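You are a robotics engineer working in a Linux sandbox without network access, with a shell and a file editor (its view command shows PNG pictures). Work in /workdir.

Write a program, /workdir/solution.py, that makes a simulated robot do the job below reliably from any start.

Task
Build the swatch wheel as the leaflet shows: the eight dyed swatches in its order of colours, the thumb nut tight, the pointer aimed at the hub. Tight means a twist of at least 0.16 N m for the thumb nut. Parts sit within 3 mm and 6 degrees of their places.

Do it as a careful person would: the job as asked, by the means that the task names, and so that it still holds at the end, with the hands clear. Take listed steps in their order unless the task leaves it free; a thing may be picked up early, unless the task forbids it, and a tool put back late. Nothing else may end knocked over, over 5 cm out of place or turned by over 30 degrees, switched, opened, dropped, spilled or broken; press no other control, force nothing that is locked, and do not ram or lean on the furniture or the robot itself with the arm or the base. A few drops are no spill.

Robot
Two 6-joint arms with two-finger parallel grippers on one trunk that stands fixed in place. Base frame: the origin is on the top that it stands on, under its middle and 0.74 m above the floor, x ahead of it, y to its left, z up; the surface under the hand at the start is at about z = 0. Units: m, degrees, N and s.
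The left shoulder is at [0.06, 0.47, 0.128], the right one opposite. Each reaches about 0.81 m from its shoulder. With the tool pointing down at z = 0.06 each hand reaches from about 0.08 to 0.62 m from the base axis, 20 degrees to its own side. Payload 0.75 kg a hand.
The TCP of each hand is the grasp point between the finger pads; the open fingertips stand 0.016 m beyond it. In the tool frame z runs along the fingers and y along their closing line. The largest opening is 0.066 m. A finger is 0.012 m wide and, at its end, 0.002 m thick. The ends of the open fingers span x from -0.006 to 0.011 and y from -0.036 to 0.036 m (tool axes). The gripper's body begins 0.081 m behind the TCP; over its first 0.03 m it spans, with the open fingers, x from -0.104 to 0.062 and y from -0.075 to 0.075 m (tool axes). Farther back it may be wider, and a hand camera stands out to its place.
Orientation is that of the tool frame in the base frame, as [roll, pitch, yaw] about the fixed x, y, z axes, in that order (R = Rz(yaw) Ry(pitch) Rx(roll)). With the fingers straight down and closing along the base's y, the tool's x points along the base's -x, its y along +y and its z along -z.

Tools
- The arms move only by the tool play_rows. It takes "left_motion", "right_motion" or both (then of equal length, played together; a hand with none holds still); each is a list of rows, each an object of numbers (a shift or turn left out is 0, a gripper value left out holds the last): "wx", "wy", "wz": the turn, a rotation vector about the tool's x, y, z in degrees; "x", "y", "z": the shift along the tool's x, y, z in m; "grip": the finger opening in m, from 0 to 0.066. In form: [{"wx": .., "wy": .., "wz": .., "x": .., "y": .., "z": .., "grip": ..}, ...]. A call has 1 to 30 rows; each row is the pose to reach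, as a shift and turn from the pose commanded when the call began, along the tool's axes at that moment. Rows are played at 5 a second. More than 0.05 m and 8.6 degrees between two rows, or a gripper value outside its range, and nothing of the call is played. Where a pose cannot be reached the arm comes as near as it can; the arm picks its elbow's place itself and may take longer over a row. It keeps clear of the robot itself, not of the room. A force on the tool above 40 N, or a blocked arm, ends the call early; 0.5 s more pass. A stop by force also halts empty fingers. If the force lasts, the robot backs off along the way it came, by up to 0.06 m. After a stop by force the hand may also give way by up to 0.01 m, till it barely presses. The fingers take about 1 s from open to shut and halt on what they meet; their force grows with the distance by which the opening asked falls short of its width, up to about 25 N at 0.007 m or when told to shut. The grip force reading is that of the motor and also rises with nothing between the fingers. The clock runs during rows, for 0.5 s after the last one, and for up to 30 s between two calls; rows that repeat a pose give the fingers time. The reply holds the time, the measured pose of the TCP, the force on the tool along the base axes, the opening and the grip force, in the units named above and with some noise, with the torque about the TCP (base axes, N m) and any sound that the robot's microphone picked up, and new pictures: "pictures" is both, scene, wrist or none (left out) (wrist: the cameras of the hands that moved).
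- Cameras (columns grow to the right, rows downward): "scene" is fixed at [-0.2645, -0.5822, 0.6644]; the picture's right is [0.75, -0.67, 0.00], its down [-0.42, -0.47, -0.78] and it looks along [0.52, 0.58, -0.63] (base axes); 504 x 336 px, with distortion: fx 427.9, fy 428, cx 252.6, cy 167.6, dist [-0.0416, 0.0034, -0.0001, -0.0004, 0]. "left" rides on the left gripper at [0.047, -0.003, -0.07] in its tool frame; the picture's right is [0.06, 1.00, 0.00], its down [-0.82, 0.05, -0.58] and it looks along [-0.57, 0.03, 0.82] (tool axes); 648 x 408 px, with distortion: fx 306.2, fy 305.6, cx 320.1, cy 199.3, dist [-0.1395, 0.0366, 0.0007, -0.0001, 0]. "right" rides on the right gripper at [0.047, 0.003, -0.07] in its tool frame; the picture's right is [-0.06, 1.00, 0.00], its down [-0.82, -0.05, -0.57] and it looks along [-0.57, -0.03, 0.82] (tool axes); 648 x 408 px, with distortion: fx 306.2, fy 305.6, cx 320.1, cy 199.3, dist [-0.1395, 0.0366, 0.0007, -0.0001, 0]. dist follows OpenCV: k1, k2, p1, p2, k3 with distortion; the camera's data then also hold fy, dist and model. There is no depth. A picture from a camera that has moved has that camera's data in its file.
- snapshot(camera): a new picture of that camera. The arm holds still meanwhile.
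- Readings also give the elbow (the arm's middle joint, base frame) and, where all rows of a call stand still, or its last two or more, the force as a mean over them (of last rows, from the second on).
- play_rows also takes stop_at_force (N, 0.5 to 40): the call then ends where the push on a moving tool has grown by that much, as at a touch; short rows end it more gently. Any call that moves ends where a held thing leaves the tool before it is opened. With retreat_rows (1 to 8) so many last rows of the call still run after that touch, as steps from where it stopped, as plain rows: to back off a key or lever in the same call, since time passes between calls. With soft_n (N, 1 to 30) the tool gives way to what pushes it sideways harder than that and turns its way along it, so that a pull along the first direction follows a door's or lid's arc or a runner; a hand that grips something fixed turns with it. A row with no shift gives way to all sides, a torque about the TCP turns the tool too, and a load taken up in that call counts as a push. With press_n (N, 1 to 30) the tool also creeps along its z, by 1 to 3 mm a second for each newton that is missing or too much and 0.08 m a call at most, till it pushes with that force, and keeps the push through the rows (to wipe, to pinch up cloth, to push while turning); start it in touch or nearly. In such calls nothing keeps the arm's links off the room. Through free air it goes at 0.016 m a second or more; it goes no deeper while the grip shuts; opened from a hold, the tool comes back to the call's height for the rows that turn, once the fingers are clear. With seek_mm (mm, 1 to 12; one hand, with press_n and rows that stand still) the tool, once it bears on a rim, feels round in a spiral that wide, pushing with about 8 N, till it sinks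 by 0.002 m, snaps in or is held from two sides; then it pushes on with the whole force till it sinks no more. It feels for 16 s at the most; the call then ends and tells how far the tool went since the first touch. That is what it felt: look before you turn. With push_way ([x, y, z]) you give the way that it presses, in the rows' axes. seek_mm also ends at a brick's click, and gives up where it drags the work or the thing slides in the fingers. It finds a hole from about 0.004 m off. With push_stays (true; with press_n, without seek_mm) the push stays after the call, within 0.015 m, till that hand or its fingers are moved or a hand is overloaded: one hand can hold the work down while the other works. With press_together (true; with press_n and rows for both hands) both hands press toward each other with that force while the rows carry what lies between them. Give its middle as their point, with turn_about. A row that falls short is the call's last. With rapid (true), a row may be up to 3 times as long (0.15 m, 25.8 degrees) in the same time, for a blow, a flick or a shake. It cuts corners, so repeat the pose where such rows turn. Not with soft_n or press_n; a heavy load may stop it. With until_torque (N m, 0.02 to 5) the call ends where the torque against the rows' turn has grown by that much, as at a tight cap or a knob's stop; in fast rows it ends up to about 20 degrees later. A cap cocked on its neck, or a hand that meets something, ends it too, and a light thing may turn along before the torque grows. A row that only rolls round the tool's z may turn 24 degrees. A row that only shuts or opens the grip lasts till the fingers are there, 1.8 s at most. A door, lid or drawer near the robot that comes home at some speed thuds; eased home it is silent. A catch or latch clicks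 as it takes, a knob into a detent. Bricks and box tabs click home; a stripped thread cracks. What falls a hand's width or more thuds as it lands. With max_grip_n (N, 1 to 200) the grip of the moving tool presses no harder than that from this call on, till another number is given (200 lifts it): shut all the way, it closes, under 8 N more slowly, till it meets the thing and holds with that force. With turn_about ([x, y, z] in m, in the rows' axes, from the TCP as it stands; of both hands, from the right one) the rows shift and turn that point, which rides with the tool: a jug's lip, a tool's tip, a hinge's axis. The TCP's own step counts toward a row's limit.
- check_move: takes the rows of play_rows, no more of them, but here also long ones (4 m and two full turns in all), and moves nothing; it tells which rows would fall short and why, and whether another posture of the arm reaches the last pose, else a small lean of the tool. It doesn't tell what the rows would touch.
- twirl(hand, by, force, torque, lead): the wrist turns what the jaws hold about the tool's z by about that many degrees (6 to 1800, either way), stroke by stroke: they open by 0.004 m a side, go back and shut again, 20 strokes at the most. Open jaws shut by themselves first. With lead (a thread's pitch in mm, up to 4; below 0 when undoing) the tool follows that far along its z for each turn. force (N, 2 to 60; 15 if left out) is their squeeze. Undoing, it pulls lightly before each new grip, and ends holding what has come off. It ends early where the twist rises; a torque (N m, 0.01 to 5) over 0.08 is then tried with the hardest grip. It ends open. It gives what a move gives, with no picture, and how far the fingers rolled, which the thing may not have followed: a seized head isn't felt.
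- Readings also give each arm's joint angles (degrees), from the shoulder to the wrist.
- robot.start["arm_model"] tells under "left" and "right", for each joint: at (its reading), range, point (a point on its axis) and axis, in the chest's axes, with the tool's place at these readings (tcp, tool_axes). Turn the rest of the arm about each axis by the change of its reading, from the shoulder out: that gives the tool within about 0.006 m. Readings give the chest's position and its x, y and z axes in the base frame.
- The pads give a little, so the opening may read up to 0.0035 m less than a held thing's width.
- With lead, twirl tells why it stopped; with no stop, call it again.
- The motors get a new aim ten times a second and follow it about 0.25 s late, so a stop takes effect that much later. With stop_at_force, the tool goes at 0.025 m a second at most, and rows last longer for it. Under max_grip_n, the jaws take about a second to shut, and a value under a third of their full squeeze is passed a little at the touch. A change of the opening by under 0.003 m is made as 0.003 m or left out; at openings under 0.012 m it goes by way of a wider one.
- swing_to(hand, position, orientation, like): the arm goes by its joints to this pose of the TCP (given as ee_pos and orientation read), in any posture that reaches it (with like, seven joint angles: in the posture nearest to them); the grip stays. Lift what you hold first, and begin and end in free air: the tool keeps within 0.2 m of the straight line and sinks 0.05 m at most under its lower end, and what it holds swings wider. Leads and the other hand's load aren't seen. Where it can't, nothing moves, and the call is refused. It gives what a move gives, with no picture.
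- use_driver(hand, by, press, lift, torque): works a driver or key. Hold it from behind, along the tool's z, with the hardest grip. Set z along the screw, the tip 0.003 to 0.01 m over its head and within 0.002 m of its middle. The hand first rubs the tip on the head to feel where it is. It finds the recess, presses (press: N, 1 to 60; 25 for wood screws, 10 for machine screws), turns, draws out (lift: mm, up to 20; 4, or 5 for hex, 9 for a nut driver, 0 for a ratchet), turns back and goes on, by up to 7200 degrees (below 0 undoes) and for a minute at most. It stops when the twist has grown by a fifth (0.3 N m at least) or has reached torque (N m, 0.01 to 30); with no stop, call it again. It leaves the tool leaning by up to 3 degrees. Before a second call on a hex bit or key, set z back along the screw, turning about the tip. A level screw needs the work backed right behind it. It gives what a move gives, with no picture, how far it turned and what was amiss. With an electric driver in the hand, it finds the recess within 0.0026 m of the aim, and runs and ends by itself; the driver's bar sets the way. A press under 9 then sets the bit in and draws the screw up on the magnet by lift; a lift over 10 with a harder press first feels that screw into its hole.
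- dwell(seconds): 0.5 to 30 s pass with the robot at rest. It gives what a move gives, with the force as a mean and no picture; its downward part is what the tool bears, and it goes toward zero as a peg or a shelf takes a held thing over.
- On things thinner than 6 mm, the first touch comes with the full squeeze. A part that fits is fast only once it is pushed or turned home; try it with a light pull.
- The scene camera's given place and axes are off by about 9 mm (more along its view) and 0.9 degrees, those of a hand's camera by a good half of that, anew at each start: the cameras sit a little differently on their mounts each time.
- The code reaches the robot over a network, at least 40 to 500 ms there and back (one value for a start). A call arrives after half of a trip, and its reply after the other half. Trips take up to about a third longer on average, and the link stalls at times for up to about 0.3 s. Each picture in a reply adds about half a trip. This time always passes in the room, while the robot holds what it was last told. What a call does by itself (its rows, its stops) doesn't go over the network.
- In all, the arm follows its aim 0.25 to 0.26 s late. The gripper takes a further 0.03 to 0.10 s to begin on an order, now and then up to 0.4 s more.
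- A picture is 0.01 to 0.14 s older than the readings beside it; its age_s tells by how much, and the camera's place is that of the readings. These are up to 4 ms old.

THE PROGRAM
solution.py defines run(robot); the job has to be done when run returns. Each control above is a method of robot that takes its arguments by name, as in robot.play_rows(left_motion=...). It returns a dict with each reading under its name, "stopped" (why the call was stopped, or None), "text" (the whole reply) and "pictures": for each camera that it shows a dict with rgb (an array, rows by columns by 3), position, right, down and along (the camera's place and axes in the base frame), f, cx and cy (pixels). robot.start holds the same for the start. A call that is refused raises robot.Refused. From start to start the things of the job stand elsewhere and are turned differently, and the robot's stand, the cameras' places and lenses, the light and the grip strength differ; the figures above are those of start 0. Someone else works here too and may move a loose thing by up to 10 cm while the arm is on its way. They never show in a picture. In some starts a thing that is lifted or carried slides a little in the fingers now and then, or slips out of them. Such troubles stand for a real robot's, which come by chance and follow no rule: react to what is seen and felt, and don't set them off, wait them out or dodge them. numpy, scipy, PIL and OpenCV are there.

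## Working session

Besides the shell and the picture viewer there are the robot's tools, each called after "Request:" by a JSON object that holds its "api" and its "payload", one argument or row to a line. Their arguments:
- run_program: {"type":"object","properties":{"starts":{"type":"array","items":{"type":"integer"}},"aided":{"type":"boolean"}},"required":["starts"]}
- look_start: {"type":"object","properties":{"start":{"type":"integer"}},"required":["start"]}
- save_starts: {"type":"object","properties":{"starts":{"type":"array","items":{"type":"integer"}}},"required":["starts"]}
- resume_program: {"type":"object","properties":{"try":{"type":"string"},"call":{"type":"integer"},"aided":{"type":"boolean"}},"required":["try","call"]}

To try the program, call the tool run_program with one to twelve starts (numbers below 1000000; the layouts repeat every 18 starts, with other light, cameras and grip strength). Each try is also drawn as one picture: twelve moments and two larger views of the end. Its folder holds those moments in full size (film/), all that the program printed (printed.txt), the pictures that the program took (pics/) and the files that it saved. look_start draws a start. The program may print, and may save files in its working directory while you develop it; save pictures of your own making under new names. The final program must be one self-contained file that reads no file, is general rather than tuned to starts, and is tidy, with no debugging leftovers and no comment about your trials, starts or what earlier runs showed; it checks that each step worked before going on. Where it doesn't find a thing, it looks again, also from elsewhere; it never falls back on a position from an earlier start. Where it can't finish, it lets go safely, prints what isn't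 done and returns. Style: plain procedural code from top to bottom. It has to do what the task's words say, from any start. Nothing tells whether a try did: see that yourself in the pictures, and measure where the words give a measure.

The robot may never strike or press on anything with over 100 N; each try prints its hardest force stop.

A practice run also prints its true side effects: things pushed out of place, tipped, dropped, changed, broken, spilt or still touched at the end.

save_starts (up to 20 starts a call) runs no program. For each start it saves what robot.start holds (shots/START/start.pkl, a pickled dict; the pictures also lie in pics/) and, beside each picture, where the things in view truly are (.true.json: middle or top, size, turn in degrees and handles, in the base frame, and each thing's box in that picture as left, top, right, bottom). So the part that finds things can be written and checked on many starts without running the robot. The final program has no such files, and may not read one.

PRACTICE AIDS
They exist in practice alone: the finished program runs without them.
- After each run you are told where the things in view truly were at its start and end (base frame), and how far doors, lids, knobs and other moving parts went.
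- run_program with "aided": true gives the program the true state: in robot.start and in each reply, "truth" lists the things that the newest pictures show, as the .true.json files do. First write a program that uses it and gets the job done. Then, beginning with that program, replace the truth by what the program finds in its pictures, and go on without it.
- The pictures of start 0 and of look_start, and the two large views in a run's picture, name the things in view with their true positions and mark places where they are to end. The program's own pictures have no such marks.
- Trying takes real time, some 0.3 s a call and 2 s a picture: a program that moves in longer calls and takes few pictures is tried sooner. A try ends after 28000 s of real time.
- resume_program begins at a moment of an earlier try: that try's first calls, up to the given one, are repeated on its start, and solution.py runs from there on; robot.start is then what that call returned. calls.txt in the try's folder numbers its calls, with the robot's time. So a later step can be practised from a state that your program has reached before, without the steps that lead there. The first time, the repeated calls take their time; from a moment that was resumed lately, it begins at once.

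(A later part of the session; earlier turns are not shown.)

View /workdir/tmp/sp.png

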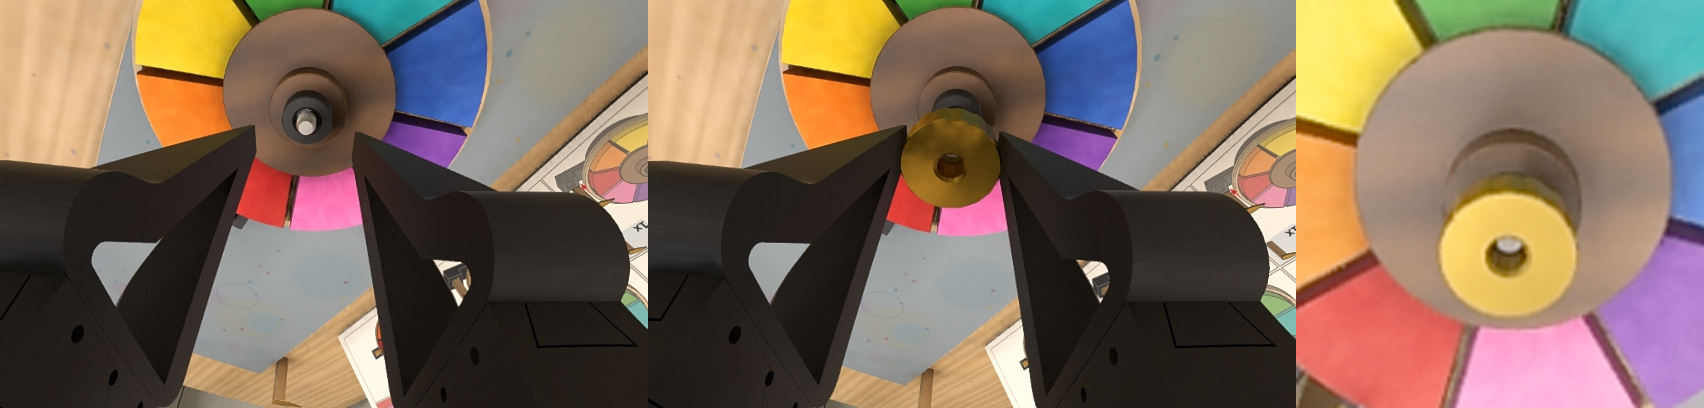

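Request:
{"api": "run_program", "payload": {
  "starts": [14006,15016,16007,17001,18013,19004],
  "aided": false
}}

```text
start 14006: the program ran to its end; ended at 906 s after 469 calls; force stops 0; side effects: none; picture: runs/036_start14006/film.png
truly, at the start (base frame, m): wheel stand middle [0.311, 0.042, 0.057], turned -98.0 degrees; bearing collar middle [0.175, 0.272, 0.01], turned 123.0 degrees; ribbed wheel middle [0.34, 0.412, 0.021], turned 95.0 degrees; red swatch middle [0.355, -0.22, 0.018], turned 0.0 degrees; orange swatch middle [0.26, -0.125, 0.018], turned -170.0 degrees; yellow swatch middle [0.517, -0.247, 0.018], turned 73.0 degrees; green swatch middle [0.21, -0.359, 0.017], turned 129.0 degrees; teal swatch middle [0.355, -0.125, 0.018], turned 175.0 degrees; blue swatch middle [0.45, -0.125, 0.018], turned -5.0 degrees; purple swatch middle [0.238, -0.258, 0.018], turned -26.0 degrees; pink swatch middle [0.326, -0.308, 0.018], turned 84.0 degrees; hub cover middle [0.46, 0.21, 0.018], turned -90.0 degrees; hub spacer middle [0.43, -0.031, 0.014], turned 69.0 degrees; pointer post middle [0.402, -0.357, 0.043], turned 94.0 degrees; thumb nut middle [0.452, 0.037, 0.018], turned 87.0 degrees; swatch board middle [0.365, 0.06, 0.005], turned -90.0 degrees
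truly, at the end (base frame, m): wheel stand middle [0.311, 0.044, 0.057], turned -98.0 degrees; ribbed wheel middle [0.315, 0.076, 0.057], turned -8.0 degrees; red swatch middle [0.307, 0.014, 0.06], turned -98.0 degrees; orange swatch middle [0.265, 0.038, 0.06], turned -143.0 degrees; yellow swatch middle [0.253, 0.084, 0.06], turned 172.0 degrees; green swatch middle [0.277, 0.126, 0.06], turned 127.0 degrees; teal swatch middle [0.324, 0.138, 0.06], turned 82.0 degrees; blue swatch middle [0.365, 0.115, 0.06], turned 37.0 degrees; purple swatch middle [0.378, 0.068, 0.06], turned -7.0 degrees; pink swatch middle [0.353, 0.026, 0.06], turned -53.0 degrees; hub cover middle [0.315, 0.076, 0.079], turned -48.0 degrees; hub spacer middle [0.315, 0.076, 0.093], turned 87.0 degrees; pointer post middle [0.301, -0.026, 0.051], turned -98.0 degrees; thumb nut middle [0.315, 0.076, 0.107], turned -32.0 degrees
The swatch wheel is built.

start 15016: the program ran to its end; ended at 997 s after 458 calls; force stops 0; side effects: none; picture: runs/036_start15016/film.png
truly, at the start (base frame, m): wheel stand middle [0.335, 0.038, 0.057], turned -90.0 degrees; bearing collar middle [0.208, 0.102, 0.017], turned -103.0 degrees; ribbed wheel middle [0.343, 0.448, 0.021], turned 28.0 degrees; red swatch middle [0.355, -0.22, 0.018], turned 0.0 degrees; orange swatch middle [0.246, -0.119, 0.018], turned 23.0 degrees; yellow swatch middle [0.45, -0.22, 0.018], turned -15.0 degrees; green swatch middle [0.199, -0.348, 0.015], turned -78.0 degrees; teal swatch middle [0.338, -0.11, 0.018], turned 89.0 degrees; blue swatch middle [0.472, -0.093, 0.018], turned 145.0 degrees; purple swatch middle [0.225, -0.218, 0.018], turned 120.0 degrees; pink swatch middle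 [0.388, -0.376, 0.016], turned 160.0 degrees; hub cover middle [0.46, 0.21, 0.018], turned -90.0 degrees; hub spacer middle [0.474, 0.119, 0.014], turned 6.0 degrees; pointer post middle [0.415, -0.295, 0.043], turned 115.0 degrees; thumb nut middle [0.456, 0.033, 0.018], turned 94.0 degrees; swatch board middle [0.365, 0.06, 0.005], turned -90.0 degrees
truly, at the end (base frame, m): wheel stand middle [0.334, 0.039, 0.057], turned -90.0 degrees; ribbed wheel middle [0.335, 0.071, 0.057], turned -90.0 degrees; red swatch middle [0.335, 0.009, 0.06], turned -89.0 degrees; orange swatch middle [0.291, 0.027, 0.06], turned -135.0 degrees; yellow swatch middle [0.272, 0.071, 0.06], turned -180.0 degrees; green swatch middle [0.29, 0.115, 0.06], turned 135.0 degrees; teal swatch middle [0.334, 0.134, 0.06], turned 90.0 degrees; blue swatch middle [0.379, 0.116, 0.06], turned 46.0 degrees; purple swatch middle [0.397, 0.072, 0.06], turned 0.0 degrees; pink swatch middle [0.379, 0.027, 0.06], turned -44.0 degrees; hub cover middle [0.335, 0.071, 0.079], turned -67.0 degrees; hub spacer middle [0.334, 0.072, 0.093], turned 105.0 degrees; pointer post middle [0.334, -0.032, 0.051], turned -90.0 degrees; thumb nut middle [0.335, 0.071, 0.107], turned -38.0 degrees
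The swatch wheel is built.

start 16007: the program ran to its end; ended at 1000 s after 481 calls; force stops 0; side effects: none; picture: runs/036_start16007/film.png
truly, at the start (base frame, m): wheel stand middle [0.31, 0.058, 0.057], turned -95.0 degrees; bearing collar middle [0.228, 0.214, 0.019], turned -137.0 degrees; ribbed wheel middle [0.314, 0.385, 0.021], turned 104.0 degrees; red swatch middle [0.355, -0.22, 0.018], turned 0.0 degrees; orange swatch middle [0.243, -0.124, 0.018], turned 112.0 degrees; yellow swatch middle [0.484, -0.248, 0.018], turned 100.0 degrees; green swatch middle [0.196, -0.331, 0.014], turned 35.0 degrees; teal swatch middle [0.355, -0.125, 0.018], turned 175.0 degrees; blue swatch middle [0.466, -0.11, 0.018], turned 45.0 degrees; purple swatch middle [0.203, -0.231, 0.015], turned 54.0 degrees; pink swatch middle [0.372, -0.329, 0.018], turned -149.0 degrees; hub cover middle [0.46, 0.21, 0.018], turned -90.0 degrees; hub spacer middle [0.424, 0.06, 0.014], turned -140.0 degrees; pointer post middle [0.487, -0.352, 0.043], turned -88.0 degrees; thumb nut middle [0.463, -0.019, 0.018], turned 163.0 degrees; swatch board middle [0.365, 0.06, 0.005], turned -90.0 degrees
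truly, at the end (base frame, m): wheel stand middle [0.309, 0.06, 0.057], turned -95.0 degrees; ribbed wheel middle [0.312, 0.092, 0.057], turned -4.0 degrees; red swatch middle [0.308, 0.03, 0.06], turned -94.0 degrees; orange swatch middle [0.264, 0.05, 0.06], turned -139.0 degrees; yellow swatch middle [0.248, 0.097, 0.06], turned 177.0 degrees; green swatch middle [0.269, 0.141, 0.06], turned 131.0 degrees; teal swatch middle [0.316, 0.155, 0.06], turned 87.0 degrees; blue swatch middle [0.359, 0.134, 0.06], turned 41.0 degrees; purple swatch middle [0.374, 0.088, 0.06], turned -4.0 degrees; pink swatch middle [0.353, 0.045, 0.06], turned -50.0 degrees; hub cover middle [0.312, 0.092, 0.079], turned -64.0 degrees; hub spacer middle [0.312, 0.093, 0.093], turned -88.0 degrees; pointer post middle [0.302, -0.011, 0.051], turned -95.0 degrees; thumb nut middle [0.312, 0.092, 0.107], turned -31.0 degrees
The swatch wheel is built.

start 17001: the program ran to its end; ended at 900 s after 476 calls; force stops 0; side effects: none; picture: runs/036_start17001/film.png
truly, at the start (base frame, m): wheel stand middle [0.335, 0.038, 0.057], turned -90.0 degrees; bearing collar middle [0.195, 0.089, 0.01], turned -111.0 degrees; ribbed wheel middle [0.321, 0.407, 0.021], turned 45.0 degrees; red swatch middle [0.355, -0.22, 0.018], turned 0.0 degrees; orange swatch middle [0.26, -0.125, 0.018], turned -170.0 degrees; yellow swatch middle [0.523, -0.26, 0.016], turned 156.0 degrees; green swatch middle [0.248, -0.332, 0.018], turned 64.0 degrees; teal swatch middle [0.355, -0.125, 0.018], turned 175.0 degrees; blue swatch middle [0.45, -0.125, 0.018], turned -5.0 degrees; purple swatch middle [0.216, -0.219, 0.018], turned -67.0 degrees; pink swatch middle [0.355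, -0.315, 0.018], turned 5.0 degrees; hub cover middle [0.46, 0.21, 0.018], turned -90.0 degrees; hub spacer middle [0.498, 0.08, 0.014], turned 26.0 degrees; pointer post middle [0.473, -0.365, 0.043], turned 37.0 degrees; thumb nut middle [0.454, 0.026, 0.018], turned 77.0 degrees; swatch board middle [0.365, 0.06, 0.005], turned -90.0 degrees
truly, at the end (base frame, m): wheel stand middle [0.335, 0.038, 0.057], turned -90.0 degrees; ribbed wheel middle [0.335, 0.07, 0.057], turned -45.0 degrees; red swatch middle [0.335, 0.007, 0.06], turned -90.0 degrees; orange swatch middle [0.29, 0.025, 0.06], turned -135.0 degrees; yellow swatch middle [0.272, 0.07, 0.06], turned 180.0 degrees; green swatch middle [0.29, 0.115, 0.06], turned 136.0 degrees; teal swatch middle [0.335, 0.133, 0.06], turned 91.0 degrees; blue swatch middle [0.38, 0.115, 0.06], turned 45.0 degrees; purple swatch middle [0.398, 0.07, 0.06], turned 0.0 degrees; pink swatch middle [0.379, 0.025, 0.06], turned -45.0 degrees; hub cover middle [0.335, 0.07, 0.079], turned -46.0 degrees; hub spacer middle [0.335, 0.071, 0.093], turned 43.0 degrees; pointer post middle [0.335, -0.033, 0.051], turned -90.0 degrees; thumb nut middle [0.335, 0.07, 0.107], turned 111.0 degrees
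The swatch wheel is built.

start 18013: the program ran to its end; ended at 1095 s after 488 calls; force stops 0; side effects: none; picture: runs/036_start18013/film.png
truly, at the start (base frame, m): wheel stand middle [0.335, 0.038, 0.057], turned -90.0 degrees; bearing collar middle [0.2, 0.027, 0.015], turned 152.0 degrees; ribbed wheel middle [0.381, 0.426, 0.021], turned -62.0 degrees; red swatch middle [0.355, -0.22, 0.018], turned 0.0 degrees; orange swatch middle [0.215, -0.08, 0.018], turned 86.0 degrees; yellow swatch middle [0.45, -0.22, 0.018], turned -15.0 degrees; green swatch middle [0.2, -0.307, 0.015], turned 78.0 degrees; teal swatch middle [0.355, -0.125, 0.018], turned 175.0 degrees; blue swatch middle [0.45, -0.125, 0.018], turned -5.0 degrees; purple swatch middle [0.26, -0.22, 0.018], turned 165.0 degrees; pink swatch middle [0.355, -0.315, 0.018], turned 5.0 degrees; hub cover middle [0.46, 0.21, 0.018], turned -90.0 degrees; hub spacer middle [0.357, 0.229, 0.014], turned 101.0 degrees; pointer post middle [0.485, -0.291, 0.043], turned -46.0 degrees; thumb nut middle [0.5, -0.04, 0.018], turned 86.0 degrees; swatch board middle [0.365, 0.06, 0.005], turned -90.0 degrees
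truly, at the end (base frame, m): wheel stand middle [0.334, 0.04, 0.057], turned -90.0 degrees; ribbed wheel middle [0.334, 0.072, 0.057], turned -179.0 degrees; red swatch middle [0.335, 0.009, 0.06], turned -89.0 degrees; orange swatch middle [0.29, 0.027, 0.06], turned -134.0 degrees; yellow swatch middle [0.271, 0.071, 0.06], turned -179.0 degrees; green swatch middle [0.289, 0.116, 0.06], turned 136.0 degrees; teal swatch middle [0.333, 0.135, 0.06], turned 91.0 degrees; blue swatch middle [0.377, 0.117, 0.06], turned 45.0 degrees; purple swatch middle [0.397, 0.073, 0.06], turned 1.0 degrees; pink swatch middle [0.379, 0.028, 0.06], turned -44.0 degrees; hub cover middle [0.333, 0.072, 0.079], turned -55.0 degrees; hub spacer middle [0.333, 0.072, 0.093], turned 135.0 degrees; pointer post middle [0.334, -0.031, 0.051], turned -90.0 degrees; thumb nut middle [0.334, 0.072, 0.107], turned -124.0 degrees
The swatch wheel is built.

start 19004: the program ran to its end; ended at 1022 s after 474 calls; force stops 0; side effects: none; picture: runs/036_start19004/film.png
truly, at the start (base frame, m): wheel stand middle [0.335, 0.038, 0.057], turned -90.0 degrees; bearing collar middle [0.207, 0.096, 0.016], turned -163.0 degrees; ribbed wheel middle [0.345, 0.36, 0.021], turned -90.0 degrees; red swatch middle [0.355, -0.22, 0.018], turned 0.0 degrees; orange swatch middle [0.102, -0.051, 0.009], turned -22.0 degrees; yellow swatch middle [0.467, -0.255, 0.018], turned -16.0 degrees; green swatch middle [0.227, -0.301, 0.018], turned 7.0 degrees; teal swatch middle [0.355, -0.125, 0.018], turned 175.0 degrees; blue swatch middle [0.45, -0.125, 0.018], turned -5.0 degrees; purple swatch middle [0.214, -0.213, 0.018], turned -171.0 degrees; pink swatch middle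 [0.36, -0.36, 0.018], turned -33.0 degrees; hub cover middle [0.46, 0.21, 0.018], turned -90.0 degrees; hub spacer middle [0.491, 0.063, 0.014], turned 108.0 degrees; pointer post middle [0.447, -0.326, 0.043], turned -6.0 degrees; thumb nut middle [0.489, -0.034, 0.018], turned -4.0 degrees; swatch board middle [0.365, 0.06, 0.005], turned -90.0 degrees
truly, at the end (base frame, m): wheel stand middle [0.334, 0.039, 0.057], turned -90.0 degrees; ribbed wheel middle [0.333, 0.072, 0.057], turned -179.0 degrees; red swatch middle [0.335, 0.009, 0.06], turned -90.0 degrees; orange swatch middle [0.29, 0.027, 0.06], turned -134.0 degrees; yellow swatch middle [0.27, 0.071, 0.06], turned -179.0 degrees; green swatch middle [0.288, 0.115, 0.06], turned 136.0 degrees; teal swatch middle [0.333, 0.134, 0.06], turned 91.0 degrees; blue swatch middle [0.377, 0.117, 0.06], turned 45.0 degrees; purple swatch middle [0.397, 0.073, 0.06], turned 2.0 degrees; pink swatch middle [0.379, 0.027, 0.06], turned -44.0 degrees; hub cover middle [0.334, 0.071, 0.079], turned -64.0 degrees; hub spacer middle [0.334, 0.071, 0.093], turned 122.0 degrees; pointer post middle [0.335, -0.032, 0.051], turned -90.0 degrees; thumb nut middle [0.334, 0.071, 0.107], turned 16.0 degrees
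The swatch wheel is built.
```

```bash
cd /workdir; md5sum solution.py runs/03[456]*/solution.py | cut -c1-32 | sort | uniq -c; for d in runs/036_*; do echo $d $(tail -1 $d/calls.txt) '|' $(grep swing $d/calls.txt | awk '{print $1"@"$2}'); done; cat runs/03[456]*/printed.txt | sort | uniq -c; grep -n "^import\|^from\|open(" solution.py; python3 - <<'E'
import glob,cv2,numpy as np
ims=[]
for d in sorted(glob.glob('runs/036_*')):
    f=sorted(glob.glob(d+'/pics/*.png'))[-1]; im=cv2.resize(cv2.imread(f),None,fx=.72,fy=.72,interpolation=cv2.INTER_AREA)
    cv2.putText(im,d.split('start')[1],(4,16),0,.55,(0,255,255),2); ims.append(im)
cv2.imwrite('tmp/ends.png',np.vstack([np.hstack(ims[i:i+3]) for i in (0,3)]))
E
```

```text
     19 e34c8638b06ccb921f6c091867807a97
runs/036_start14006 469 906.0 s play_rows | 1@0.9 2@1.7 444@854.8 446@860.3
runs/036_start15016 458 996.9 s play_rows | 1@1.1 2@2.1 436@943.9 438@949.8
runs/036_start16007 481 999.7 s play_rows | 1@1.0 2@2.0 458@950.4 460@955.6
runs/036_start17001 476 900.4 s play_rows | 1@1.0 2@1.8 451@853.5 453@859.0
runs/036_start18013 488 1094.7 s play_rows | 1@1.0 2@2.2 461@1033.2 463@1038.6
runs/036_start19004 474 1021.5 s play_rows | 1@1.0 2@1.9 449@965.3 451@971.0
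     18 The swatch wheel is built.
7:import cv2
8:import numpy as np
9:from scipy.spatial import ConvexHull
10:from scipy.spatial.transform import Rotation
```

View /workdir/tmp/ends.png

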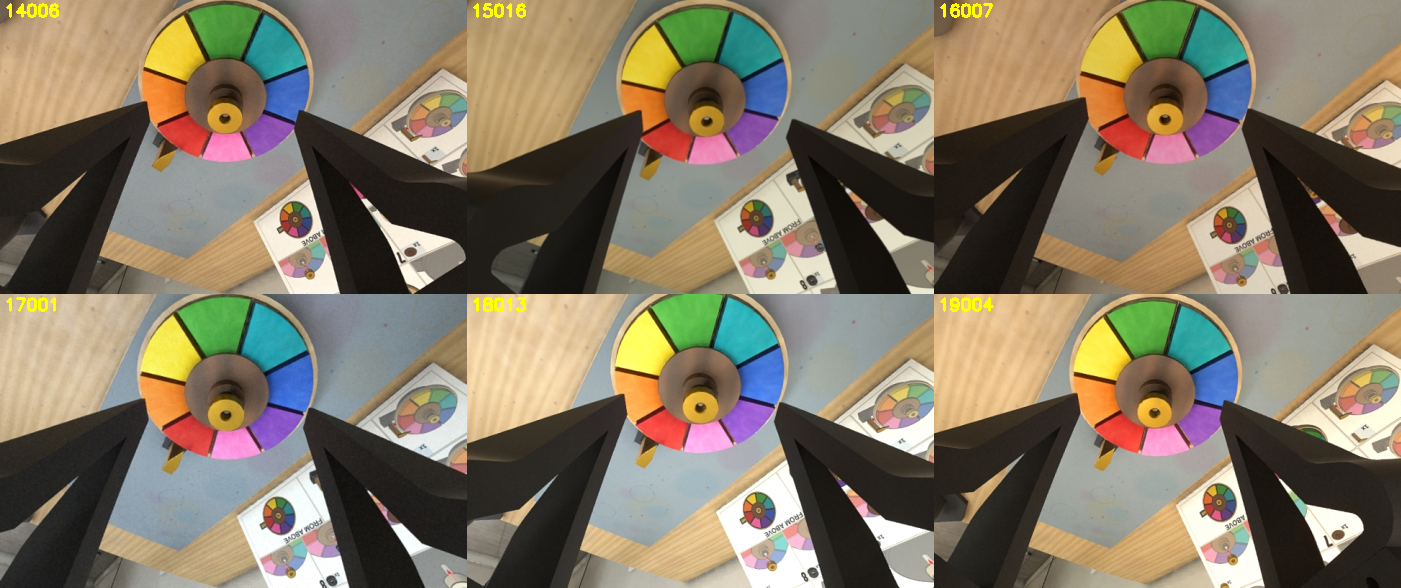

